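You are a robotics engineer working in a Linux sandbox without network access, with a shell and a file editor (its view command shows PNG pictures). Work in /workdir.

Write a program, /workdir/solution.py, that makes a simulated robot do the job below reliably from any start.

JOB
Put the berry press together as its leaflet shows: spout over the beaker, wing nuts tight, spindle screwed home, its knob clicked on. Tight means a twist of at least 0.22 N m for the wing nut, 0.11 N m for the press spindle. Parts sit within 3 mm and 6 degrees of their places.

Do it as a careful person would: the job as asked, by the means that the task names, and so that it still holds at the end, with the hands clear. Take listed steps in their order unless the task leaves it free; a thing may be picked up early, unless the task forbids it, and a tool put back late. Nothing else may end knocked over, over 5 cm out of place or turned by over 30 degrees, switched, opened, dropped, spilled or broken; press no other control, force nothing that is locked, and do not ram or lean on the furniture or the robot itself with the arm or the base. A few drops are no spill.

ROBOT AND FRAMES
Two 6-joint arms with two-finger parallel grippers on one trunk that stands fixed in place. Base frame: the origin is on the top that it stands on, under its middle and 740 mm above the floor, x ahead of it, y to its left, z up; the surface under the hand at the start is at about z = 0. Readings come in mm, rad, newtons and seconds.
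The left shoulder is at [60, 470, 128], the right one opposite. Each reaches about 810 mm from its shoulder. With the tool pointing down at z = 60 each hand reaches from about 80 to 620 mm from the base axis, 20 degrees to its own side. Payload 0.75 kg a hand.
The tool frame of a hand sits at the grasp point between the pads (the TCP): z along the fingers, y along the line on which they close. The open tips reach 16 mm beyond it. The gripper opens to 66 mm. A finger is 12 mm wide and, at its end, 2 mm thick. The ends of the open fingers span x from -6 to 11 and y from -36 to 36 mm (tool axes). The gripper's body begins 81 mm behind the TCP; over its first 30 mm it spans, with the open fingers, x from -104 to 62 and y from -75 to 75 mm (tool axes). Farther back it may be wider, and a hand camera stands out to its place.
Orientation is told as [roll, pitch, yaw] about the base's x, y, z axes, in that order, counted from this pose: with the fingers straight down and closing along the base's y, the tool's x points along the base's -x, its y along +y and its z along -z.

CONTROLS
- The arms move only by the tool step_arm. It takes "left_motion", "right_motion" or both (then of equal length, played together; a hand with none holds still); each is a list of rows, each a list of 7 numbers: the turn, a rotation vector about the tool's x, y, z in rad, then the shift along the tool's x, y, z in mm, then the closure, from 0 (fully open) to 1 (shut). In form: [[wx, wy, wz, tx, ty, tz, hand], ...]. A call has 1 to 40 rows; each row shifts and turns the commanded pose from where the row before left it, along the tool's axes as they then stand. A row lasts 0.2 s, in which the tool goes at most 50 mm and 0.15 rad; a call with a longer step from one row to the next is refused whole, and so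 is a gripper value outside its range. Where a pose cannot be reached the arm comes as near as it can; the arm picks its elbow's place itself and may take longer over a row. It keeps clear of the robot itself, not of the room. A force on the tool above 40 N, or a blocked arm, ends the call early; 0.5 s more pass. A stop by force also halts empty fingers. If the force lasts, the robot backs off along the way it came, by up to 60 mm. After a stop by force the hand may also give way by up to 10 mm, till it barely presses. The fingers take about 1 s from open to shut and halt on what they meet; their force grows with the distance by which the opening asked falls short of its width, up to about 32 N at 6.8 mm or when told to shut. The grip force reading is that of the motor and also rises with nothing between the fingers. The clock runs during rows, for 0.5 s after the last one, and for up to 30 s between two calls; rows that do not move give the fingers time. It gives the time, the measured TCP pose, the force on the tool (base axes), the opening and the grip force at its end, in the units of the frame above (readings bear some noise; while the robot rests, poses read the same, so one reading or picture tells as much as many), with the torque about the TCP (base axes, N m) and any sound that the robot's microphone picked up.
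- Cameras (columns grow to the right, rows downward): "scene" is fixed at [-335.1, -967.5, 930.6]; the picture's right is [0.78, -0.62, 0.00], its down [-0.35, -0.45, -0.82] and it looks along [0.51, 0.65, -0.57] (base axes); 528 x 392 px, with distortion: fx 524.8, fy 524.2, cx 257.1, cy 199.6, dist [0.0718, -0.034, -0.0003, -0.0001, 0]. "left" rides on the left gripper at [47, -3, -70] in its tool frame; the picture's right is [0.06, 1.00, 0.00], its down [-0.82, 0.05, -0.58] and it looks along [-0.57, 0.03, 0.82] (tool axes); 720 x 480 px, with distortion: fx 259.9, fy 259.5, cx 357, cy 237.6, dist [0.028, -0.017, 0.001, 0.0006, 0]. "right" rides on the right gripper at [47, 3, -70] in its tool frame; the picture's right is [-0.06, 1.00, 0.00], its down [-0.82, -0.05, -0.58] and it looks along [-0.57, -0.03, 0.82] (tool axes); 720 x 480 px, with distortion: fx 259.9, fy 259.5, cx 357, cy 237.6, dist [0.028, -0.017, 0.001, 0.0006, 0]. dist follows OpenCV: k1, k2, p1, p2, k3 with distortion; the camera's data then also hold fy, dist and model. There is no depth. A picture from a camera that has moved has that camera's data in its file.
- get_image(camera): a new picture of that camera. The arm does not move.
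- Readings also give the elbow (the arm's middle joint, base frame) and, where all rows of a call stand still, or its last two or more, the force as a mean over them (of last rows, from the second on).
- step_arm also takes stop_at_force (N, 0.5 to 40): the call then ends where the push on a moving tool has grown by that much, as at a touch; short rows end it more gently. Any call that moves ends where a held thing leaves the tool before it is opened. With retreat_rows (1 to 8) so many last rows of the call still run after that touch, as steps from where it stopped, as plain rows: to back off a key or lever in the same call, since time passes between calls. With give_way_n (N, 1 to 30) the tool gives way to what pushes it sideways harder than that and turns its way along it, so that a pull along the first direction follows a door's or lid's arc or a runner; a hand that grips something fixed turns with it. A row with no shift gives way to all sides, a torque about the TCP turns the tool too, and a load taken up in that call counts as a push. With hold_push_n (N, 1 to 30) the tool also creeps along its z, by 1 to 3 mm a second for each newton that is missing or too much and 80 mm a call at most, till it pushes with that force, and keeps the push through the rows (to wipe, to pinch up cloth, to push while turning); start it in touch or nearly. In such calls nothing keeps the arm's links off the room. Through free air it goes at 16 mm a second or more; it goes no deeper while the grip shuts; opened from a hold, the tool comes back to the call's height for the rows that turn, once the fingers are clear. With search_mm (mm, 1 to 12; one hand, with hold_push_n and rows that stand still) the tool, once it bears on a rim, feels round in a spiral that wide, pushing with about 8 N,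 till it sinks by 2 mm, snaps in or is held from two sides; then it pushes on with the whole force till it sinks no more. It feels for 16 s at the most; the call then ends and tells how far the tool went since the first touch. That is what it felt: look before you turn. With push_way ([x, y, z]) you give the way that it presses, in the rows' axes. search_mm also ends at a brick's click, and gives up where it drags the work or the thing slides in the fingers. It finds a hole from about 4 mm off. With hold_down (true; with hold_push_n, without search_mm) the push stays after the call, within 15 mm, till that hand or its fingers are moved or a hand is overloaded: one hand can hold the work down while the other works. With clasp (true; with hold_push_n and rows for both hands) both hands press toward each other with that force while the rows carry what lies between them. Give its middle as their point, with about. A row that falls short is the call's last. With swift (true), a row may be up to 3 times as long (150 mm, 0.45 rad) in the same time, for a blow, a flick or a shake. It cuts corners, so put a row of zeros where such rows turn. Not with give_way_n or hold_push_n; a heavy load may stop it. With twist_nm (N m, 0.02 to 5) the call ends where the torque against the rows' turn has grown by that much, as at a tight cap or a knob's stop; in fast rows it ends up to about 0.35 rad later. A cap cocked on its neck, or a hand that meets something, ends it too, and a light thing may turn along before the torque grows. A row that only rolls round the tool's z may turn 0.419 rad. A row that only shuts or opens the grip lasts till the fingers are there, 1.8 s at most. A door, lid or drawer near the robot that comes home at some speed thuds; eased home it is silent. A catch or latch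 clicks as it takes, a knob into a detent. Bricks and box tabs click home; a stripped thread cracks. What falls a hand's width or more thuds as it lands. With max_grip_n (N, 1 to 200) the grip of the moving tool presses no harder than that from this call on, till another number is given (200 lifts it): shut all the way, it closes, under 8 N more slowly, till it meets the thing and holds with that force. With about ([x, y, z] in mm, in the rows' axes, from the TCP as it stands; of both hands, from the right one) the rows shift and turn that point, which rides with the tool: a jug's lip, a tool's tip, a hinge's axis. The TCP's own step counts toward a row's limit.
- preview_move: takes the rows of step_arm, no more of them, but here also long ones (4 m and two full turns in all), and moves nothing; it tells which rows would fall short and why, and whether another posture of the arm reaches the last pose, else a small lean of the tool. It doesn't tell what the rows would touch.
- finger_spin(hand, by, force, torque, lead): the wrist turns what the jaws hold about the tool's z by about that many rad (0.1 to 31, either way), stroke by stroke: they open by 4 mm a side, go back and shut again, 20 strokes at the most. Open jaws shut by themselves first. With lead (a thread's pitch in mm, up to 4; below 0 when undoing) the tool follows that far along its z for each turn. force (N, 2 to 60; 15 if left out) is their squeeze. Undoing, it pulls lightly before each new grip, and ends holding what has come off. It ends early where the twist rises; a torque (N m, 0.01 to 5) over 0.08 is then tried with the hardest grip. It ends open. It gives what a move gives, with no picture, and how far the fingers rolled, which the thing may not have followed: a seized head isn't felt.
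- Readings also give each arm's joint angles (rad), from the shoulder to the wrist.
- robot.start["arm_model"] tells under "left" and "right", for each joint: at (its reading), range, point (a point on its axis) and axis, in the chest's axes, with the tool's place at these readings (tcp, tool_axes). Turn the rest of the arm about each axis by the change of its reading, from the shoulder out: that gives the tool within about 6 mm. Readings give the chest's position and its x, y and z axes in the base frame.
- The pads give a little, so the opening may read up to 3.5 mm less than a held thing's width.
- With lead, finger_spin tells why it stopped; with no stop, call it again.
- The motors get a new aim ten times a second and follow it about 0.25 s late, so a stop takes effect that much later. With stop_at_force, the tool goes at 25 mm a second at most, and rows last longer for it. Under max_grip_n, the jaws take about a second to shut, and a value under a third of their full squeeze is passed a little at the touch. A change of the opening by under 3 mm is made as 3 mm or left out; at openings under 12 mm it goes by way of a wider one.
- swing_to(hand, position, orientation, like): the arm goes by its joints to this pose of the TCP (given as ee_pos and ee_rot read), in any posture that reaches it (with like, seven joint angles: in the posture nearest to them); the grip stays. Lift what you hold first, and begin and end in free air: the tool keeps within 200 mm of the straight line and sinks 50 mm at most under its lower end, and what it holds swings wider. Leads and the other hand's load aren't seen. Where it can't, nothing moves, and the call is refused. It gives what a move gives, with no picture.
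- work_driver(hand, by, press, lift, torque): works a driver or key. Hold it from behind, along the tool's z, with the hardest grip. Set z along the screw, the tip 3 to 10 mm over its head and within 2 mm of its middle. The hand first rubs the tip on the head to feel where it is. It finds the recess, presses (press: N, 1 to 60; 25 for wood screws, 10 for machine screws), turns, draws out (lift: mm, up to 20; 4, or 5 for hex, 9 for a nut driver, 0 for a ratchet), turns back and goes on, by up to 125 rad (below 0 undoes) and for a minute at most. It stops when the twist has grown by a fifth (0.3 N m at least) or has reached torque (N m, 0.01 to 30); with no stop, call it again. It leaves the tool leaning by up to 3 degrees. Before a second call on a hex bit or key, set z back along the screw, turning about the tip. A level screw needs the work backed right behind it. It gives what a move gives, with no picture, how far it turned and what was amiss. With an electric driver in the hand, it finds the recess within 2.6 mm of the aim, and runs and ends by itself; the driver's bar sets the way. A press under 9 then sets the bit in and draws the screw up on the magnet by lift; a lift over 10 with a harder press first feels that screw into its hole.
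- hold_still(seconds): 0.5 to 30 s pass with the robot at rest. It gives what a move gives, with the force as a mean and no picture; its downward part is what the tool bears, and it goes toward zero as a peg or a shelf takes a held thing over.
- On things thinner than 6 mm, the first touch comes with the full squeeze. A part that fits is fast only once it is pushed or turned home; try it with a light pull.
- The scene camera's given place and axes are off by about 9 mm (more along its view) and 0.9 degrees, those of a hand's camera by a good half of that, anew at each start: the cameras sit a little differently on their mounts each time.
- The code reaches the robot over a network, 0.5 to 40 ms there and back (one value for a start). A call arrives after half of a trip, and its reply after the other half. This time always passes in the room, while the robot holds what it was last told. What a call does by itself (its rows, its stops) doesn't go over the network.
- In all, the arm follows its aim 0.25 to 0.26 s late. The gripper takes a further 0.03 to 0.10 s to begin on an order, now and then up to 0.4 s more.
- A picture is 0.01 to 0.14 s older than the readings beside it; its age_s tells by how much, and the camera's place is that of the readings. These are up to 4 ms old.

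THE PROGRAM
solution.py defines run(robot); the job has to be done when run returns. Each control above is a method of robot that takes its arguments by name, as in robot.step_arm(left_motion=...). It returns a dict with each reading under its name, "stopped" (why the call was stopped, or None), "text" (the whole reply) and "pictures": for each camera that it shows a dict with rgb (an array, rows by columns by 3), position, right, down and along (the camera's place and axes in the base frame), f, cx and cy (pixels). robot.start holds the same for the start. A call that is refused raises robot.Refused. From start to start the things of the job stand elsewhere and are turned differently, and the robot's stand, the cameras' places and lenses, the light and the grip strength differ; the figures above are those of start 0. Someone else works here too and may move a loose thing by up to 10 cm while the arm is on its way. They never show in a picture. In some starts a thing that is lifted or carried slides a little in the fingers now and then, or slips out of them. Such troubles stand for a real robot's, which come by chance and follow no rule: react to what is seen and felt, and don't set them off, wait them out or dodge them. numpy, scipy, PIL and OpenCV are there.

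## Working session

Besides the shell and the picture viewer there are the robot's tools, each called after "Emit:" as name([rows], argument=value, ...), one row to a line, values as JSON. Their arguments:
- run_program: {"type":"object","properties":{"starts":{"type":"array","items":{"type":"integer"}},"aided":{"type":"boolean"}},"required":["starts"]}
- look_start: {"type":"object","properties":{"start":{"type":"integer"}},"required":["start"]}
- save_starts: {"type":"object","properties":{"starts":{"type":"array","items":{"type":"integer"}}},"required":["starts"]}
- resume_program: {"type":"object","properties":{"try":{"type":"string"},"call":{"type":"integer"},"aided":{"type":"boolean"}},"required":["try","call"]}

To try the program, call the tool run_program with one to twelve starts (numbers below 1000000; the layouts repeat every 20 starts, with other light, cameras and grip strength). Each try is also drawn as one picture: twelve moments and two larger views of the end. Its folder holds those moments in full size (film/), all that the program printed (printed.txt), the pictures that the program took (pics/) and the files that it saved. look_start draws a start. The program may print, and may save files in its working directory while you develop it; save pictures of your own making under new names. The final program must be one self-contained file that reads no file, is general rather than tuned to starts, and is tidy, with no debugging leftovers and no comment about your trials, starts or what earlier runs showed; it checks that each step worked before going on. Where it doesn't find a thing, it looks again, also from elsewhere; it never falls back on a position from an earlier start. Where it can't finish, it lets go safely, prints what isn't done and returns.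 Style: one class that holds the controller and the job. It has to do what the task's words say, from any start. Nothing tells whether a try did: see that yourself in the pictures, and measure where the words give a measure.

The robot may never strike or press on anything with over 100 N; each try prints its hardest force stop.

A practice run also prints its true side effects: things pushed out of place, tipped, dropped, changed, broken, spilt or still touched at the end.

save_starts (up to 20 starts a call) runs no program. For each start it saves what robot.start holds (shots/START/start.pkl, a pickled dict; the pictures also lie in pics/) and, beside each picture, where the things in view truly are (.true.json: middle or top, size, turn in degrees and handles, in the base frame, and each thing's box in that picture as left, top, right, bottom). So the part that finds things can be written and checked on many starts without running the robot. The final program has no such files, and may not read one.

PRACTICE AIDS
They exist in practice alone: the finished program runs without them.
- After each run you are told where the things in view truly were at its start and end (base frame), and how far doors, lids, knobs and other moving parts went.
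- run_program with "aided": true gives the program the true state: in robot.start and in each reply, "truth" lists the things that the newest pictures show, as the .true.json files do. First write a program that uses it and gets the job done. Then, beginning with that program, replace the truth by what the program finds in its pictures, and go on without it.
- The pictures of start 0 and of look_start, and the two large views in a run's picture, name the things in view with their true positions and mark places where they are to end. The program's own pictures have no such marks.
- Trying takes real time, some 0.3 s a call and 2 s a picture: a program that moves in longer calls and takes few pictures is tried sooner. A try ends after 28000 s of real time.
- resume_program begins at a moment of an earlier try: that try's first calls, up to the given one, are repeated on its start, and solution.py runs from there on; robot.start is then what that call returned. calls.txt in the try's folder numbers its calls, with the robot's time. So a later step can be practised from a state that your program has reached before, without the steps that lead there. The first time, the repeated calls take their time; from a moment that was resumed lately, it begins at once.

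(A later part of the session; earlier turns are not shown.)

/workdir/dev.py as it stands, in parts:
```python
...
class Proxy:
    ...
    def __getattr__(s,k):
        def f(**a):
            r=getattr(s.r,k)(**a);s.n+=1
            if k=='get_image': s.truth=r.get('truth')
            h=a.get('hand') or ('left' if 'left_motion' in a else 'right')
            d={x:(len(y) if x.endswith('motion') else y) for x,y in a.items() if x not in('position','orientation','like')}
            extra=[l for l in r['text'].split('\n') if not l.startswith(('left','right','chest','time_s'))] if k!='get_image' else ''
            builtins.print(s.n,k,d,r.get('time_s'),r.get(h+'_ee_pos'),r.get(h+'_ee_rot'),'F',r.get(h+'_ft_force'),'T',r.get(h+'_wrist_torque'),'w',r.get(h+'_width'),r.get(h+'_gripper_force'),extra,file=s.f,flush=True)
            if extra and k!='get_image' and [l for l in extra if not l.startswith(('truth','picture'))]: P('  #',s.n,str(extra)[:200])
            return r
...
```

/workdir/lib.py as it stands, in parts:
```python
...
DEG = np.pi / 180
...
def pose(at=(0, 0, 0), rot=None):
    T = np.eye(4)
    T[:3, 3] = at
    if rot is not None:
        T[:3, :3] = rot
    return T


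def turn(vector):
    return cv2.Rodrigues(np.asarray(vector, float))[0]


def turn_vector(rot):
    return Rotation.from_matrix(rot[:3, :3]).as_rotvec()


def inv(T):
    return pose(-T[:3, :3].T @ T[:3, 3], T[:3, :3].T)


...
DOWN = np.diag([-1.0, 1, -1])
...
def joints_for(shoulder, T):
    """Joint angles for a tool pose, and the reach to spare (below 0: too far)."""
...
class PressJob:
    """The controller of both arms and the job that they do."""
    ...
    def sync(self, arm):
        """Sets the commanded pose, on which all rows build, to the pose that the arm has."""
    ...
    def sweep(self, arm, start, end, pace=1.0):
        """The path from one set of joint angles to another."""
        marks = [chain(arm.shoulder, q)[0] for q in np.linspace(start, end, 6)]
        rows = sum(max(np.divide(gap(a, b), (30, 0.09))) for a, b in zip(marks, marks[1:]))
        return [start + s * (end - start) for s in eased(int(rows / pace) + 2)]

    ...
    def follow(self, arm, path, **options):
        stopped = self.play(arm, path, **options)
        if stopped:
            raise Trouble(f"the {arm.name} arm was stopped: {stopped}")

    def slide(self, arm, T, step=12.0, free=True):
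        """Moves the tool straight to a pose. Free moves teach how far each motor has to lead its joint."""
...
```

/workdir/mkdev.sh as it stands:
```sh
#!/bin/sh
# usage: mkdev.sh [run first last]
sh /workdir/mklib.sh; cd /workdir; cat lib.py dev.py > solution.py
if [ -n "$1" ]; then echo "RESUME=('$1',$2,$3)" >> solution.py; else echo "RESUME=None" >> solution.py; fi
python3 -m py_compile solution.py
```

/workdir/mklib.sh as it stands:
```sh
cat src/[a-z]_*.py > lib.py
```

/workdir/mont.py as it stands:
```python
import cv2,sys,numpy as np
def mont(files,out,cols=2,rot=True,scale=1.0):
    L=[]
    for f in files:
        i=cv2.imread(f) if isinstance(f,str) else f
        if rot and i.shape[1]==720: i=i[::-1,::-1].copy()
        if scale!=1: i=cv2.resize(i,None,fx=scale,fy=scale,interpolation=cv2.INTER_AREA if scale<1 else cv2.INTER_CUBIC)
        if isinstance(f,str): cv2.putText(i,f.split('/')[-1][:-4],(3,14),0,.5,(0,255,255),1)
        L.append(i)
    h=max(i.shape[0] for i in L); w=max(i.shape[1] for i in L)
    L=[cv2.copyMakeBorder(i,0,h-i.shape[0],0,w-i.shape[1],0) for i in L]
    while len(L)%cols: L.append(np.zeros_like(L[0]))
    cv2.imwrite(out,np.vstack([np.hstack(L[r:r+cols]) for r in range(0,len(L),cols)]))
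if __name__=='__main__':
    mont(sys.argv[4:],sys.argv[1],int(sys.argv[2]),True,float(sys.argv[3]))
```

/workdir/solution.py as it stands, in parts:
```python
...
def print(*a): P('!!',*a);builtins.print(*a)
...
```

```bash
cd /workdir; cat v/find.txt | cut -c1-200 | tail -n +11; sh mkdev.sh; python3 -m pyflakes solution.py 2>/dev/null | head; python3 - <<'E'
import ast,builtins,re
src=open('/workdir/lib.py').read();t=ast.parse(src)
defined={n.name for n in ast.walk(t) if isinstance(n,(ast.FunctionDef,ast.ClassDef))}|{n.id for n in ast.walk(t) if isinstance(n,ast.Name) and isinstance(n.ctx,ast.Store)}|{a.arg for a in ast.walk(t) if isinstance(a,ast.arg)}|set(dir(builtins))|{(a.asname or a.name) for n in ast.walk(t) if isinstance(n,(ast.Import,ast.ImportFrom)) for a in n.names}|{h.name for h in ast.walk(t) if isinstance(h,ast.ExceptHandler)}
print({n.id for n in ast.walk(t) if isinstance(n,ast.Name)}-defined)
print({m for m in re.findall(r'self\.(\w+)\(',src)}-defined)
E
```

```text
8 (129s): boa 58 lea 57 sta 49/35 bar 72 bas 66 bea 60 blo 57/27 dis 60 pan 53/24 pla 65 kno 57 nut 61 nut 70 spi 43/21
9 (119s): boa 56 lea 61 sta 56/36 bar 73 bas 67 bea 61 blo 64/31 dis 63 pan 53 pla 62 kno 63 nut 64 nut 57 spi 49
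18 (112s): boa 54 lea 57 sta 47/24 bar 73 bas 66 bea 59 blo 71/27 dis 60 pan 57 pla 62 kno 60 nut 60 nut 68 spi 50
19 (104s): boa 52/20 lea 54 sta 52/32 bar 68 bas 63 bea 67 blo 69/30 dis 70 pan 58 pla 60 kno 67 nut 61 nut 66 spi 52
17 (118s): boa 58 lea 63 sta 57/38 bar 72 bas 66 bea 63 blo 72/24 dis 69 pan 61 pla 45 kno 62 nut 66 nut 64 spi 47/32
2 (100s): boa 49/30 lea 61 sta 51 bar 68 bas 63 bea 68 blo 68/27 dis 76 pan 62 pla 60 kno 59 nut 68 nut 67 spi 49
3 (109s): boa 57 lea 59 sta 56/31 bar 73 bas 63 bea 64 blo 69 dis 68 pan 62 pla 58 kno 53 nut 60 nut 64 spi 45
4 (122s): boa 62/25 lea 61 sta 60/41 bar 70 bas 65 bea 59 blo 72 dis 72 pan 66 pla 65 kno 61 nut 63 nut 63 spi 45/23
5 (113s): boa 58/34 lea 60 sta 57/38 bar 71 bas 61 bea 63 blo 66/24 dis 72 pan 66 pla 59 kno 47 nut 58 nut 65 spi 45
10 (107s): boa 57 lea 65 sta 57/37 bar 67 bas 57 bea 72 blo 77 dis 70 pan 69 pla 58 kno 58 nut 62 nut 60 spi 53
14 (105s): boa 56/23 lea 62 sta 58/40 bar 71 bas 63 bea 62 blo 70 dis 71 pan 62 pla 62 kno 61 nut 62 nut 64 spi 47
15 (89s): boa 60 lea 59 sta 57/38 bar 68 bas 62 bea 70 blo 67 dis 71 pan 64 pla 59 kno 56 nut 61 nut 61 spi 48
set()
set()
```

Emit:
run_program(starts=[3,6], aided=true)

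```text
start 3: the program ran to its end; ended at 733 s after 355 calls; force stops 0; side effects: none; picture: runs/020_start3/film.png
truly, at the start (base frame, mm): press stand middle [275.0, 26.0, 109.0], turned -90.0 degrees; juice beaker middle [208.0, 386.0, 27.0], turned -98.0 degrees; juice pan middle [341.0, 221.0, 20.0], turned -90.0 degrees; drain disc middle [148.0, 197.0, 21.0], turned -179.0 degrees; stave basket middle [354.0, -159.0, 44.0], turned -90.0 degrees; pressing plate middle [440.0, -309.0, 38.0], turned -138.0 degrees; cross bar middle [257.0, -209.0, 20.0], turned -90.0 degrees; wing nut middle [139.0, -69.0, 17.0], turned 104.0 degrees; wing nut middle [184.0, -210.0, 17.0], turned 8.0 degrees; press spindle middle [302.0, 333.0, 21.0], turned 157.0 degrees; spindle knob middle [159.0, -266.0, 21.0], turned -7.0 degrees; berry press board middle [280.0, 26.0, 5.0], turned -90.0 degrees; spindle block middle [376.0, 338.0, 24.0], turned -90.0 degrees; berry press leaflet middle [559.0, 336.0, 133.0], turned -89.0 degrees
truly, at the end (base frame, mm): press stand middle [275.0, 26.0, 109.0], turned -90.0 degrees; juice beaker middle [208.0, 386.0, 27.0], turned -98.0 degrees; juice pan middle [341.0, 221.0, 20.0], turned -90.0 degrees; drain disc middle [148.0, 197.0, 21.0], turned -179.0 degrees; stave basket middle [354.0, -159.0, 44.0], turned -90.0 degrees; pressing plate middle [440.0, -309.0, 38.0], turned -138.0 degrees; cross bar middle [257.0, -209.0, 20.0], turned -90.0 degrees; wing nut middle [139.0, -69.0, 17.0], turned 104.0 degrees; wing nut middle [184.0, -210.0, 17.0], turned 8.0 degrees; press spindle middle [302.0, 333.0, 21.0], turned 157.0 degrees; spindle knob middle [159.0, -266.0, 21.0], turned -7.0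 degrees; spindle block middle [376.0, 338.0, 24.0], turned -90.0 degrees; berry press leaflet middle [559.0, 336.0, 133.0], turned -89.0 degrees
The beaker needs another try: the left arm was stopped: it fell short of its aim
The beaker needs another try: the left arm was stopped: it fell short of its aim
The beaker needs another try: the left arm was stopped: it fell short of its aim
The beaker needs another try: the left arm was stopped: it fell short of its aim
The beaker needs another try: the left arm was stopped: it fell short of its aim
The beaker needs another try: the left arm was stopped: it fell short of its aim
The beaker needs another try: the left arm was stopped: it fell short of its aim
Stopped, as the beaker could not be fitted. Not done: beaker, pan, disc, basket, plate, bar, nut, nut, spindle, knob

start 6: the program ran to its end; ended at 734 s after 464 calls; force stops 0; side effects: berry press basket is still touched; picture: runs/020_start6/film.png
truly, at the start (base frame, mm): press stand middle [322.0, 60.0, 109.0], turned -89.0 degrees; juice beaker middle [235.0, 398.0, 30.0], turned 84.0 degrees; juice pan middle [384.0, 256.0, 20.0], turned -89.0 degrees; drain disc middle [244.0, 222.0, 21.0], turned 12.0 degrees; stave basket middle [440.0, -119.0, 44.0], turned -175.0 degrees; pressing plate middle [434.0, -235.0, 40.0], turned -93.0 degrees; cross bar middle [344.0, -236.0, 20.0], turned -82.0 degrees; wing nut middle [193.0, -169.0, 17.0], turned -105.0 degrees; wing nut middle [252.0, -194.0, 17.0], turned -159.0 degrees; press spindle middle [185.0, 221.0, 19.0], turned 117.0 degrees; spindle knob middle [205.0, -259.0, 21.0], turned -63.0 degrees; berry press board middle [327.0, 61.0, 5.0], turned -89.0 degrees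; spindle block middle [417.0, 374.0, 24.0], turned -89.0 degrees; berry press leaflet middle [595.0, 412.0, 133.0], turned -90.0 degrees
truly, at the end (base frame, mm): press stand middle [322.0, 61.0, 109.0], turned -89.0 degrees; juice beaker middle [256.0, 59.0, 41.0], turned 87.0 degrees; juice pan middle [337.0, 60.0, 82.0], turned -91.0 degrees; drain disc middle [352.0, 59.0, 87.0], turned -49.0 degrees; stave basket middle [254.0, -456.0, 296.0], turned 121.0 degrees; pressing plate middle [434.0, -235.0, 40.0], turned -93.0 degrees; cross bar middle [344.0, -236.0, 20.0], turned -82.0 degrees; wing nut middle [193.0, -169.0, 17.0], turned -105.0 degrees; wing nut middle [253.0, -194.0, 17.0], turned -159.0 degrees; press spindle middle [186.0, 236.0, 15.0], turned 93.0 degrees; spindle knob middle [205.0, -259.0, 21.0], turned -63.0 degrees; spindle block middle [418.0, 374.0, 24.0], turned -89.0 degrees; berry press leaflet middle [595.0, 412.0, 133.0], turned -90.0 degrees
The basket needs another try: the basket does not go onto its seat
The basket needs another try: the basket does not go onto its seat
The basket needs another try: the basket does not go onto its seat
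The basket needs another try: the basket does not go onto its seat
The basket needs another try: the basket does not go onto its seat
The basket needs another try: the basket does not go onto its seat
The basket needs another try: the basket does not go onto its seat
Stopped, as the basket could not be fitted. Not done: basket, plate, bar, nut, nut, spindle, knob
```

```bash
cd /workdir; grep -v ^find runs/020_start3/log.txt | cut -c1-220 | head -14; grep ^find runs/020_start3/log.txt | head -14 | cut -c1-70; grep -v -E "get_image" runs/020_start3/replies.txt | sed -n '42,54p' | cut -c1-260; echo; grep -v ^find runs/020_start6/log.txt | cut -c1-220 | head -70
```

```text
== state 0 beaker call 46 real 183
plan left cost 0.19 w 50 pick lean 9 place lean 15
49 t124 l take beaker sc 0.59/188 w65.9 at [212.  384.7  28.9] tilt 21.6 err [ 4.  -1.3  1.9] tilt 22
51 t126 l take beaker sc 0.56/210 w65.9 at [211.7 384.4  28.6] tilt 21.6 err [ 3.7 -1.6  1.6] tilt 22
  # 54 ['stops so far: 1', "stopped (left hand): the arm was blocked (hand on the robot's body); the commanded pose is now the measured one"]
!! The beaker needs another try: the left arm was stopped: it fell short of its aim
  # 55 ['stops so far: 1']
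  # 56 ['stops so far: 1']
  # 57 ['stops so far: 1']
  # 58 ['stops so far: 1']
  # 59 ['stops so far: 1']
  # 61 ['stops so far: 1']
  # 63 ['stops so far: 1']
  # 65 ['stops so far: 1']
find board 0.58 12s (array([282.9,  24.9,   2.7]), 0)
find leaflet 0.60 11s (array([565.2, 341.2, 131.7]), 0)
find stand 0.55 11s (array([278.4,  24.6, 108.9]), 0)
find bar 0.73 6s (array([ 259.6, -209.4,   20.1]), 1)
find basket 0.63 3s (array([ 356.7, -160.1,   44. ]), 1)
find beaker 0.64 2s (array([212.2, 383.6,  29.1]), 23)
find block 0.68 3s (array([380.2, 335.5,  25.4]), 2)
find disc 0.67 2s (array([151.6, 195.3,  21.6]), 0)
find pan 0.62 9s (array([344.2, 219. ,  20.7]), 0)
find plate 0.59 2s (array([ 442.1, -309.5,   37.6]), 13)
find knob 0.52 2s (array([ 161.2, -266.6,   21.3]), 3)
find nut 0.60 9s (array([142.5, -69.5,  18.4]), 93)
find other nut 0.64 6s (array([ 186.7, -210.4,   18.2]), 93)
find spindle 0.44 12s (array([305.6, 330.9,  22. ]), 78)
65 step_arm {'left_motion': 17} 153.9 [258.8, 204.9, 325.3] [-0.243, 0.162, -0.092] F [-3.0, 4.0, -3.6] T [-0.06, -0.02, -0.02] w 65.9 0.1 ['stops so far: 1']
67 step_arm {'left_motion': 7} 156.0 [381.1, 195.2, 334.7] [-0.229, -0.119, -0.049] F [-5.0, 4.0, -4.4] T [0.07, 0.15, -0.01] w 65.9 0.1 ['stops so far: 1']
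69 step_arm {'left_motion': 18} 160.2 [310.3, 117.3, 338.2] [0.07, -0.267, -1.491] F [-1.6, 2.9, -1.8] T [0.11, 0.1, -0.04] w 65.9 0.0 ['stops so far: 1']
71 step_arm {'left_motion': 14} 163.7 [366.2, 224.6, 336.1] [-0.037, 0.01, -2.454] F [-5.7, 4.2, -6.4] T [-0.06, -0.11, 0.04] w 65.9 0.2 ['stops so far: 1']
73 step_arm {'left_motion': 14} 167.1 [308.0, 292.6, 314.8] [0.075, 0.014, -1.4] F [4.7, -4.6, 3.4] T [0.06, 0.14, -0.02] w 65.9 0.1 ['stops so far: 1']
75 step_arm {'left_motion': 27} 173.2 [297.6, 244.0, 362.8] [0.019, -0.258, 0.779] F [-3.7, 4.7, -4.6] T [-0.11, -0.05, -0.05] w 65.9 0.0 ['stops so far: 1']
77 step_arm {'left_motion': 13} 177.5 [266.9, 427.0, 331.8] [-0.115, 0.131, -0.038] F [3.2, -0.3, 3.2] T [-0.01, -0.06, 0.03] w 65.9 0.1 ['stops so far: 1']
78 step_arm {'right_motion': 2, 'max_grip_n': 200} 178.4 [274.3, -425.8, 361.0] [0.138, 0.136, 0.025] F [-1.0, -0.1, 0.3] T [-0.01, 0.0, 0.0] w 65.9 0.1 ['stops so far: 1']
79 step_arm {'right_motion': 4} 179.8 [266.9, -418.7, 323.1] [0.138, 0.138, 0.035] F [4.0, 0.1, 4.7] T [0.03, 0.16, -0.01] w 65.9 0.0 ['stops so far: 1']
81 step_arm {'right_motion': 7} 181.8 [386.1, -403.3, 336.0] [0.1, -0.098, 0.183] F [-4.7, -1.3, -4.0] T [0.05, 0.16, 0.01] w 65.9 0.1 ['stops so far: 1']
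83 step_arm {'right_motion': 14} 185.2 [180.4, -348.5, 336.4] [0.03, -0.787, 0.972] F [1.3, 0.8, 2.9] T [-0.08, 0.02, -0.06] w 65.9 0.1 ['stops so far: 1']
85 step_arm {'right_motion': 17} 189.3 [258.0, -197.6, 315.1] [0.269, 0.194, 0.092] F [-4.8, -3.7, -4.0] T [0.1, -0.05, -0.01] w 65.9 0.0 ['stops so far: 1']
87 step_arm {'right_motion': 7} 191.3 [381.8, -189.1, 322.1] [0.257, -0.086, 0.045] F [-6.1, -3.8, -4.3] T [-0.04, 0.14, 0.0] w 65.9 0.1 ['stops so far: 1']

== state 0 beaker call 46 real 185
plan left cost 0.02 w 50 pick lean 0 place lean 0
49 t124 l take beaker sc 0.72/197 w65.9 at [238.1 397.5  29.6] tilt 0.3 err [ 3.1 -0.5 -0.4] tilt 0
51 t126 l take beaker sc 0.66/237 w65.9 at [238.3 397.5  29.8] tilt 0.3 err [ 3.3 -0.5 -0.2] tilt 0
55 t132 l take beaker sc 0.61/229 w47.0 at [238.9 398.1  69.4] tilt 0.5 err [ 2.9 -0.9  0.4] tilt 0 slid 1.3mm 0.3deg
57 t142 l offset<put beaker sc 0.72/229 w47.0 off [-1.   0.2 21.2] tilt 0.4 yaw 107 | st 0.64/548 err [-0.1  0.3  0.5] tilt 0 slid 1.5mm 2.4deg
59 t144 l offset<put beaker sc 0.71/231 w47.0 off [-1.2 -0.  10.8] tilt 0.1 yaw 105 | st 0.65/600 err [ 0.5 -0.1  0.1] tilt 0 slid 1.4mm 2.3deg
61 t145 l offset<put beaker sc 0.71/229 w47.0 off [-1.1 -1.   9.2] tilt 0.4 yaw 105 | st 0.65/602 err [-0.1 -0.1  0.5] tilt 1 slid 1.4mm 2.2deg
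63 t147 l offset<put beaker sc 0.71/231 w47.0 off [ 0.4 -0.1 11.6] tilt 0.2 yaw 105 | st 0.64/596 err [ 0.3 -0.2  0.9] tilt 1 slid 1.4mm 2.1deg
65 t149 l offset<enters beaker sc 0.71/231 w47.0 off [0.8 0.3 2.6] tilt 0.4 yaw 105 | st 0.62/611 err [0.5 0.1 0.9] tilt 1 slid 1.4mm 2.1deg
67 t150 l offset<put beaker sc 0.71/224 w47.0 off [0.8 0.6 1.5] tilt 3.8 yaw 105 | st 0.62/614 err [0.1 0.3 0.7] tilt 4 slid 2.3mm 4.6deg
70 t154 l confirm_seat beaker sc 0.76/196 w60.2 off [ 0.8 -0.1 -0.3] tilt 0.4 yaw 105 | st 0.61/619 err [ 0.5 -0.1 -0. ] tilt 0
71 t154 l confirm_seat beaker sc 0.76/195 w60.2 off [ 0.7  0.1 -0.2] tilt 0.0 yaw 105 | st 0.61/619 err [0.4 0.  0. ] tilt 0
== state 1 pan call 71 real 253
plan left cost 0.16 w 7.8 pick lean 10 place lean 10
74 t165 l take pan sc 0.64/516 w24.0 at [387.6 254.9  19.7] tilt 0.2 err [ 3.6 -1.1 -0.3] tilt 0
76 t167 l take pan sc 0.56/514 w24.0 at [387.5 254.9  19.6] tilt 0.2 err [ 3.5 -1.1 -0.4] tilt 0
82 t175 l take pan sc 0.52/437 w7.0 at [385.5 257.   57. ] tilt 0.6 err [ 3.5 -1.  -0. ] tilt 0 slid 3.3mm 0.4deg
84 t182 l offset<put pan sc 0.51/437 w7.0 off [-0.5 -0.1 25.6] tilt 0.3 yaw 0 | st 0.63/96 err [ 1.4 -0.2  0.8] tilt 0 slid 3.3mm 0.3deg
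86 t184 l offset<put pan sc 0.51/435 w7.0 off [-1.4  0.4 15.3] tilt 0.2 yaw -0 | st 0.62/107 err [1.3 0.4 1.5] tilt 0 slid 3.3mm 0.4deg
88 t186 l offset<put pan sc 0.52/437 w7.0 off [-0.7  0.3 14.5] tilt 0.1 yaw -0 | st 0.65/105 err [1.  0.3 1.7] tilt 0 slid 3.3mm 0.4deg
90 t187 l offset<enters pan sc 0.52/437 w7.0 off [-0.7 -0.6  4.4] tilt 0.4 yaw 0 | st 0.62/132 err [0.2 0.3 0.6] tilt 0 slid 3.3mm 0.3deg
92 t189 l offset<put pan sc 0.52/435 w7.0 off [-0.8 -0.6  0.4] tilt 0.2 yaw 0 | st 0.58/162 err [1.  0.4 0.6] tilt 0 slid 3.3mm 0.6deg
95 t193 l confirm_seat pan sc 0.63/494 w18.1 off [-0.9 -0.6  0.4] tilt 0.1 yaw 0 | st 0.57/251 err [0.9 0.4 0.6] tilt 0
96 t193 l confirm_seat pan sc 0.62/495 w18.1 off [-0.9 -0.5  0.3] tilt 0.0 yaw 0 | st 0.56/251 err [0.9 0.4 0.5] tilt 0
== state 2 disc call 96 real 304
plan left cost 0.01 w 22 pick lean 1 place lean 0
99 t205 l take disc sc 0.56/556 w38.1 at [247.9 220.6  19.5] tilt 6.3 err [ 2.9 -1.4 -1.5] tilt 0
101 t207 l take disc sc 0.54/591 w38.1 at [247.9 220.5  18.9] tilt 6.6 err [ 2.9 -1.5 -2.1] tilt 0
106 t214 l take disc sc 0.57/534 w20.8 at [248.7 220.6  58.5] tilt 5.8 err [ 3.7 -1.4 -1.5] tilt 0 slid 0.9mm 1.6deg
108 t224 l offset<put disc sc 0.58/539 w20.8 off [-0.5 -1.6 30.4] tilt 0.1 yaw 60 | st 0.54/288 err [ 1.2  0.9 -0.5] tilt 6 slid 0.9mm 1.5deg
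110 t226 l offset<put disc sc 0.56/543 w20.8 off [-1.3 -0.5 19.9] tilt 0.1 yaw 60 | st 0.54/257 err [ 0.5  1.  -1. ] tilt 6 slid 0.9mm 1.4deg
112 t227 l offset<put disc sc 0.56/543 w20.8 off [-1.3 -0.4 18.4] tilt 0.4 yaw 60 | st 0.53/255 err [ 0.6  0.1 -1.3] tilt 5 slid 0.9mm 1.4deg
114 t229 l offset<put disc sc 0.57/541 w20.8 off [ 0.2  0.  21.9] tilt 0.2 yaw 60 | st 0.54/245 err [ 1.   0.6 -0.8] tilt 6 slid 0.9mm 1.3deg
116 t231 l offset<enters disc sc 0.58/543 w20.8 off [-0.5 -0.2 10.5] tilt 0.2 yaw 60 | st 0.54/221 err [ 1.4  0.3 -1.3] tilt 6 slid 0.8mm 1.6deg
118 t233 l offset<put disc sc 0.59/547 w20.8 off [-0.2  0.   0.6] tilt 1.2 yaw 61 | st 0.56/186 err [ 0.6  0.2 -1.3] tilt 4 slid 0.9mm 1.0deg
121 t236 l confirm_seat disc sc 0.74/582 w31.9 off [ 0.   0.2 -0.3] tilt 0.4 yaw 61 | st 0.53/283 err [0.6 0.4 0.8] tilt 0
122 t236 l confirm_seat disc sc 0.75/579 w31.9 off [ 0.   0.3 -0.3] tilt 0.0 yaw 61 | st 0.54/283 err [0.6 0.4 0.9] tilt 0
== state 3 basket call 122 real 360
plan right cost 0.27 w 5.4 pick lean 20 place lean 20
126 t251 r take basket sc 0.52/508 w21.6 at [ 441.9 -121.7   43.5] tilt 0.1 err [ 1.9 -2.7 -0.5] tilt 0
128 t253 r take basket sc 0.47/556 w21.6 at [ 441.5 -121.5   43.3] tilt 0.1 err [ 1.5 -2.5 -0.7] tilt 0
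132 t259 r take basket sc 0.20/490 w5.9 at [ 440.4 -123.2   80.6] tilt 3.3 err [ 4.4 -0.2 -1.4] tilt 1 slid 0.1mm 3.3deg
135 t270 r offset<put basket sc 0.25/498 w5.9 off [ 1.2  1.7 35.1] tilt 0.7 yaw 123 | st 0.63/171 err [-2.6  1.6 -0.2] tilt 3 slid 0.8mm 4.2deg
137 t272 r offset<put basket sc 0.25/503 w5.9 off [ 1.2 -0.1  9.2] tilt 0.4 yaw 120 | st 0.62/217 err [-2.2  2.2 -0.1] tilt 3 slid 1.1mm 4.0deg
139 t274 r offset<put basket sc 0.28/492 w5.9 off [ 0.9 -0.9 13.6] tilt 1.3 yaw 119 | st 0.64/207 err [-2.6  1.9  0.2] tilt 3 slid 1.3mm 3.6deg
141 t276 r offset<put basket sc 0.28/491 w5.9 off [-0.9 -1.  11.9] tilt 1.1 yaw 120 | st 0.62/202 err [-2.2  1.7  0.6] tilt 3 slid 1.4mm 3.3deg
143 t277 r offset<put basket sc 0.27/490 w5.9 off [-0.9 -0.6 11.6] tilt 0.4 yaw 119 | st 0.63/214 err [-2.1  1.7  1.3] tilt 4 slid 1.4mm 3.2deg
145 t278 r offset<put basket sc 0.27/493 w5.9 off [ 0.6  0.4 11.4] tilt 0.3 yaw 119 | st 0.63/236 err [-1.8  2.2  1.1] tilt 4 slid 1.4mm 3.2deg
147 t281 r offset<enters basket sc 0.26/493 w5.9 off [-0.  -0.   3.3] tilt 0.3 yaw 116 | st 0.62/258 err [-2.3  1.9  1. ] tilt 4 slid 1.5mm 5.1deg
149 t283 r offset<put basket sc 0.27/491 w5.9 off [-3.  -1.9  4. ] tilt 1.2 yaw 120 | st 0.62/218 err [-2.7  1.3  1.7] tilt 4 slid 1.7mm 4.2deg
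151 t285 r offset<put basket sc 0.28/488 w6.2 off [-4.4 -2.7  4.3] tilt 1.6 yaw 119 | st 0.62/224 err [-2.8  1.2  2. ] tilt 4 slid 2.6mm 5.2deg
153 t287 r offset<put basket sc 0.30/489 w6.2 off [ 1.1  0.5 12.6] tilt 0.1 yaw 123 | st 0.63/230 err [-3.3  0.6  2.3] tilt 3 slid 2.7mm 2.7deg
155 t288 r offset<put basket sc 0.31/489 w6.2 off [0.4 0.1 9.9] tilt 0.5 yaw 121 | st 0.61/237 err [-3.2  1.   1.6] tilt 3 slid 2.7mm 2.1deg
157 t290 r offset<enters basket sc 0.28/488 w6.2 off [-1.   1.  10.4] tilt 0.6 yaw 123 | st 0.64/231 err [-3.   0.9  2.1] tilt 3 slid 2.7mm 2.9deg
160 t298 r offset<enters basket sc 0.30/486 w6.2 off [-2.2 -0.1  7.7] tilt 0.9 yaw 119 | st 0.61/244 err [-3.1  0.8  2.4] tilt 4 slid 2.6mm 2.1deg
163 t306 r offset<enters basket sc 0.30/483 w6.2 off [-2.7  0.7  3.4] tilt 0.6 yaw 119 | st 0.61/242 err [-3.7  1.5  2.1] tilt 3 slid 2.5mm 1.9deg
165 t307 r offset<put basket sc 0.30/484 w6.2 off [-3.4 -0.2  3.7] tilt 0.8 yaw 120 | st 0.62/233 err [-4.2  0.6  1.4] tilt 3 slid 2.4mm 2.3deg
167 t309 r offset<put basket sc 0.29/486 w6.2 off [-3.6 -0.2  3.6] tilt 0.7 yaw 119 | st 0.62/229 err [-4.4  0.8  2.3] tilt 3 slid 2.6mm 3.0deg
169 t311 r offset<put basket sc 0.30/488 w6.2 off [ 0.9 -0.6 14.9] tilt 0.4 yaw 122 | st 0.61/227 err [-3.5  0.6  1.6] tilt 3 slid 2.6mm 2.8deg
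171 t313 r offset<put basket sc 0.30/487 w6.2 off [-1.  -0.8 15. ] tilt 0.4 yaw 120 | st 0.63/229 err [-3.4  1.   1.7] tilt 3 slid 2.4mm 3.0deg
173 t314 r offset<put basket sc 0.29/487 w6.2 off [-0.3  0.1  9.8] tilt 0.3 yaw 120 | st 0.62/239 err [-3.4  1.1  2.4] tilt 3 slid 2.6mm 2.9deg
175 t316 r offset<enters basket sc 0.27/490 w6.2 off [-0.7  0.2  9.8] tilt 0.3 yaw 125 | st 0.61/232 err [-2.9  0.1  2.5] tilt 3 slid 2.8mm 5.3deg
178 t325 r offset<enters basket sc 0.27/486 w6.2 off [-1.5  0.6  3.9] tilt 0.6 yaw 121 | st 0.61/240 err [-3.5  1.4  1.6] tilt 3 slid 2.8mm 6.0deg
180 t326 r offset<put basket sc 0.27/489 w6.2 off [-1.3  0.4  4. ] tilt 0.7 yaw 122 | st 0.61/242 err [-4.2  1.2  1.7] tilt 3 slid 2.9mm 7.1deg
182 t328 r offset<put basket sc 0.27/489 w6.2 off [-1.   0.3  4. ] tilt 0.9 yaw 122 | st 0.60/238 err [-4.1  0.8  1.7] tilt 4 slid 3.0mm 7.9deg
184 t330 r offset<put basket sc 0.29/490 w6.2 off [-0.  -2.2 15.3] tilt 0.3 yaw 121 | st 0.58/212 err [-3.3  1.   2. ] tilt 3 slid 3.0mm 8.5deg
!! The basket needs another try: the basket does not go onto its seat
189 t342 r offset<put basket sc 0.31/487 w6.2 off [ 1.2 -1.7 36. ] tilt 0.3 yaw 118 | st 0.61/178 err [-3.2  1.3  1.7] tilt 3 slid 3.0mm 7.0deg
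191 t344 r offset<put basket sc 0.29/485 w6.2 off [ 0.9 -0.3 10.3] tilt 0.3 yaw 119 | st 0.60/228 err [-3.5  0.8  2. ] tilt 3 slid 3.0mm 6.8deg
```

```bash
cd /workdir; sed -i "s/not l.startswith(('truth','picture'))/not l.startswith(('truth','picture','stops so far'))/" dev.py; grep -E "^5[0-6] " runs/020_start3/replies.txt | cut -c1-330; cd runs/020_start6; python3 ../../mont.py ../../v/m.png 2 1 o0099.jpg o0112.jpg o0126.jpg o0128.jpg o0132.jpg o0145.jpg
```

```text
50 step_arm {'left_motion': 7} 126.2 [209.6, 399.6, 67.9] [0.042, 0.096, 1.643] F [0.7, 0.3, 3.0] T [0.02, 0.12, 0.0] w 65.9 0.1 []
51 get_image {'camera': 'left'} None None None F None T None w None None 
52 step_arm {'left_motion': 8} 127.2 [209.4, 399.7, 67.7] [0.042, 0.094, 1.643] F [1.9, -0.4, 2.7] T [-0.03, 0.05, 0.0] w 65.9 0.2 []
53 step_arm {'left_motion': 4} 128.1 [200.7, 405.3, 72.6] [0.072, 0.084, 1.646] F [-0.4, 0.2, -3.9] T [-0.03, -0.15, 0.06] w 65.9 0.1 []
54 swing_to {'hand': 'left'} 128.8 [200.7, 405.1, 72.7] [0.072, 0.084, 1.648] F [3.0, -0.3, 0.2] T [-0.02, 0.13, 0.0] w 65.9 0.1 ['stops so far: 1', "stopped (left hand): the arm was blocked (hand on the robot's body); the commanded pose is now the measured one"]
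55 step_arm {'left_motion': 8} 132.1 [206.0, 410.1, 113.5] [0.068, 0.085, 1.646] F [-0.3, -0.8, -3.6] T [-0.06, -0.14, 0.03] w 65.9 0.1 ['stops so far: 1']
56 step_arm {'right_motion': 7} 135.3 [273.8, -425.5, 359.3] [0.136, 0.138, 0.024] F [-2.6, 0.2, -5.4] T [-0.03, -0.15, -0.03] w 65.9 0.1 ['stops so far: 1']
```

View /workdir/v/m.png

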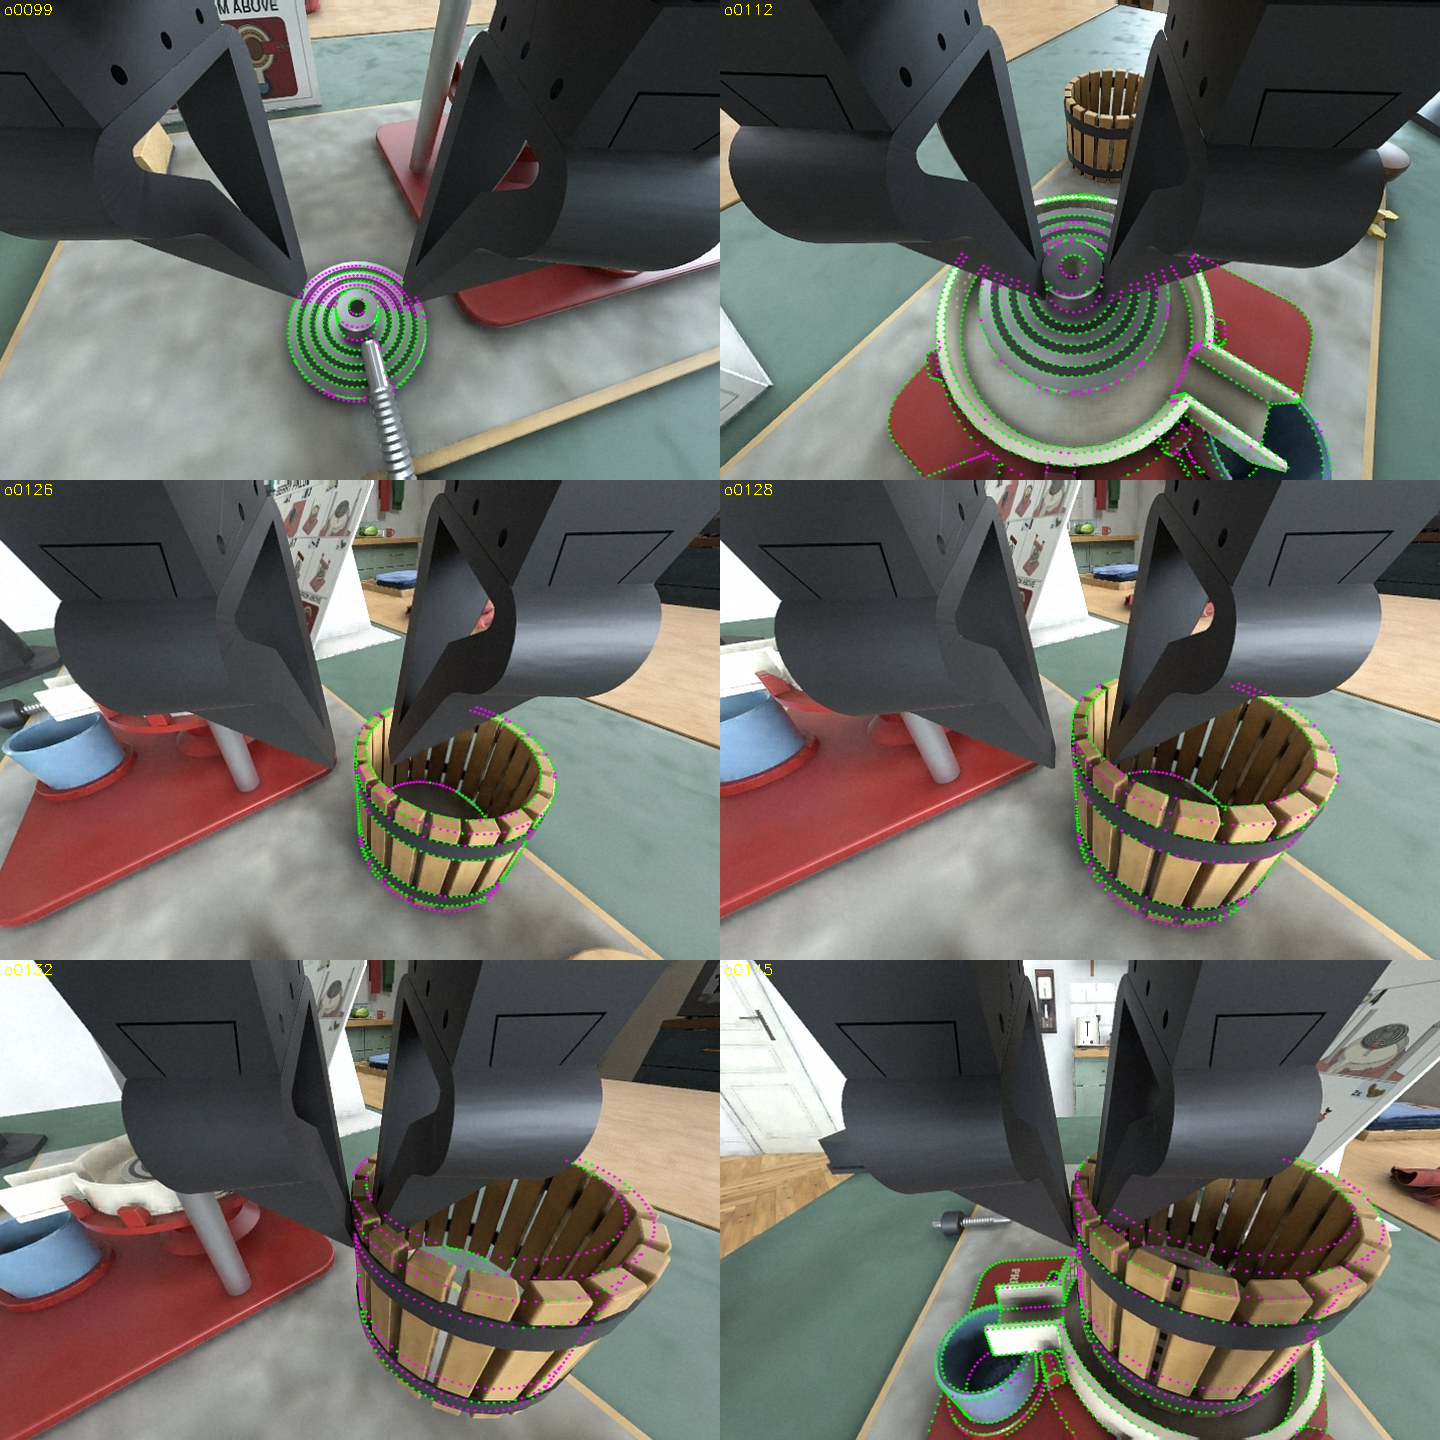

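```bash
cd /workdir; cat > exp11.py <<'E'
def run(robot):
    job=PressJob(robot);arm=job.arms[0];job.sync(arm);out=[]
    job.slide(arm,pose([300,430,260],DOWN),free=False)
    for yaw in range(-150,151,30):
        job.follow(arm,job.sweep(arm,arm.goal,joints_for(arm.shoulder,pose([300,430,260],turn(yaw*DEG*Z)@DOWN))[0],1.5))
        for x,y in [(x,y) for x in(150,185,220) for y in(290,340,390,470)]+[(130,0),(130,100),(170,0)]:
            if y<200 and yaw%60: continue
            R=turn(yaw*DEG*Z)@DOWN;Ts=[arm.aim]+[pose([x,y,z],R) for z in range(200,5,-10)]
            rows=[[*turn_vector(inv(a)@b),*(inv(a)@b)[:3,3],0] for a,b in zip(Ts,Ts[1:])]
            try: r=robot.preview_move(left_motion=np.array(rows).tolist());t=r['text']
            except robot.Refused as e: t='refused '+str(e)
            out.append((yaw,x,y,t))
    pickle.dump(out,open('probe.pkl','wb'))
    for o in out[40:44]: builtins.print(o)
E
sh mklib.sh; cat lib.py dev.py exp11.py > solution.py
```

```text
(no output)
```

Emit:
run_program(starts=[3], aided=true)

```text
start 3: the program ran to its end; ended at 44 s after 160 calls; force stops 0; side effects: none; picture: runs/021_start3/film.png
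truly, at the start (base frame, mm): press stand middle [275.0, 26.0, 109.0], turned -90.0 degrees; juice beaker middle [208.0, 386.0, 27.0], turned -98.0 degrees; juice pan middle [341.0, 221.0, 20.0], turned -90.0 degrees; drain disc middle [148.0, 197.0, 21.0], turned -179.0 degrees; stave basket middle [354.0, -159.0, 44.0], turned -90.0 degrees; pressing plate middle [440.0, -309.0, 38.0], turned -138.0 degrees; cross bar middle [257.0, -209.0, 20.0], turned -90.0 degrees; wing nut middle [139.0, -69.0, 17.0], turned 104.0 degrees; wing nut middle [184.0, -210.0, 17.0], turned 8.0 degrees; press spindle middle [302.0, 333.0, 21.0], turned 157.0 degrees; spindle knob middle [159.0, -266.0, 21.0], turned -7.0 degrees; berry press board middle [280.0, 26.0, 5.0], turned -90.0 degrees; spindle block middle [376.0, 338.0, 24.0], turned -90.0 degrees; berry press leaflet middle [559.0, 336.0, 133.0], turned -89.0 degrees
truly, at the end (base frame, mm): press stand middle [275.0, 26.0, 109.0], turned -90.0 degrees; juice beaker middle [208.0, 386.0, 27.0], turned -98.0 degrees; juice pan middle [341.0, 221.0, 20.0], turned -90.0 degrees; drain disc middle [148.0, 197.0, 21.0], turned -179.0 degrees; stave basket middle [354.0, -159.0, 44.0], turned -90.0 degrees; pressing plate middle [440.0, -309.0, 38.0], turned -138.0 degrees; cross bar middle [257.0, -209.0, 20.0], turned -90.0 degrees; wing nut middle [139.0, -69.0, 17.0], turned 104.0 degrees; wing nut middle [184.0, -210.0, 17.0], turned 8.0 degrees; press spindle middle [302.0, 333.0, 21.0], turned 157.0 degrees; spindle knob middle [159.0, -266.0, 21.0], turned -7.0 degrees; spindle block middle [376.0, 338.0, 24.0], turned -90.0 degrees; berry press leaflet middle [559.0, 336.0, 133.0], turned -89.0 degrees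; berry press board middle [280.0, 26.0, 5.0], turned -90.0 degrees
(-60, 150, 340, "left hand would fall short: row 20 (row 20: the arm would meet the robot's body; short by 4.0 mm and 0.0 rad; no clear posture reaches the last pose from here; it does with the tool turned by [0.07, 0.244, 0.0] rad about the base axes)")
(-60, 150, 390, "left hand would fall short: row 12, 13, 14, 15, 16, 17, 18, 19, 20 (row 12: the arm would meet the robot's body; short by 11.0 mm and 0.0 rad; no clear posture reaches the last pose from here; it does with the tool turned by [0.506, -0.14, 0.0] rad about the base axes)")
(-60, 150, 470, "left hand would fall short: row 8, 9, 10, 11, 12, 13, 14, 15, 16, 17, 18, 19, 20 (row 8: the arm would meet the robot's body; short by 4.0 mm and 0.0 rad; no clear posture reaches the last pose from here)")
(-60, 185, 290, 'every row is in reach')
```

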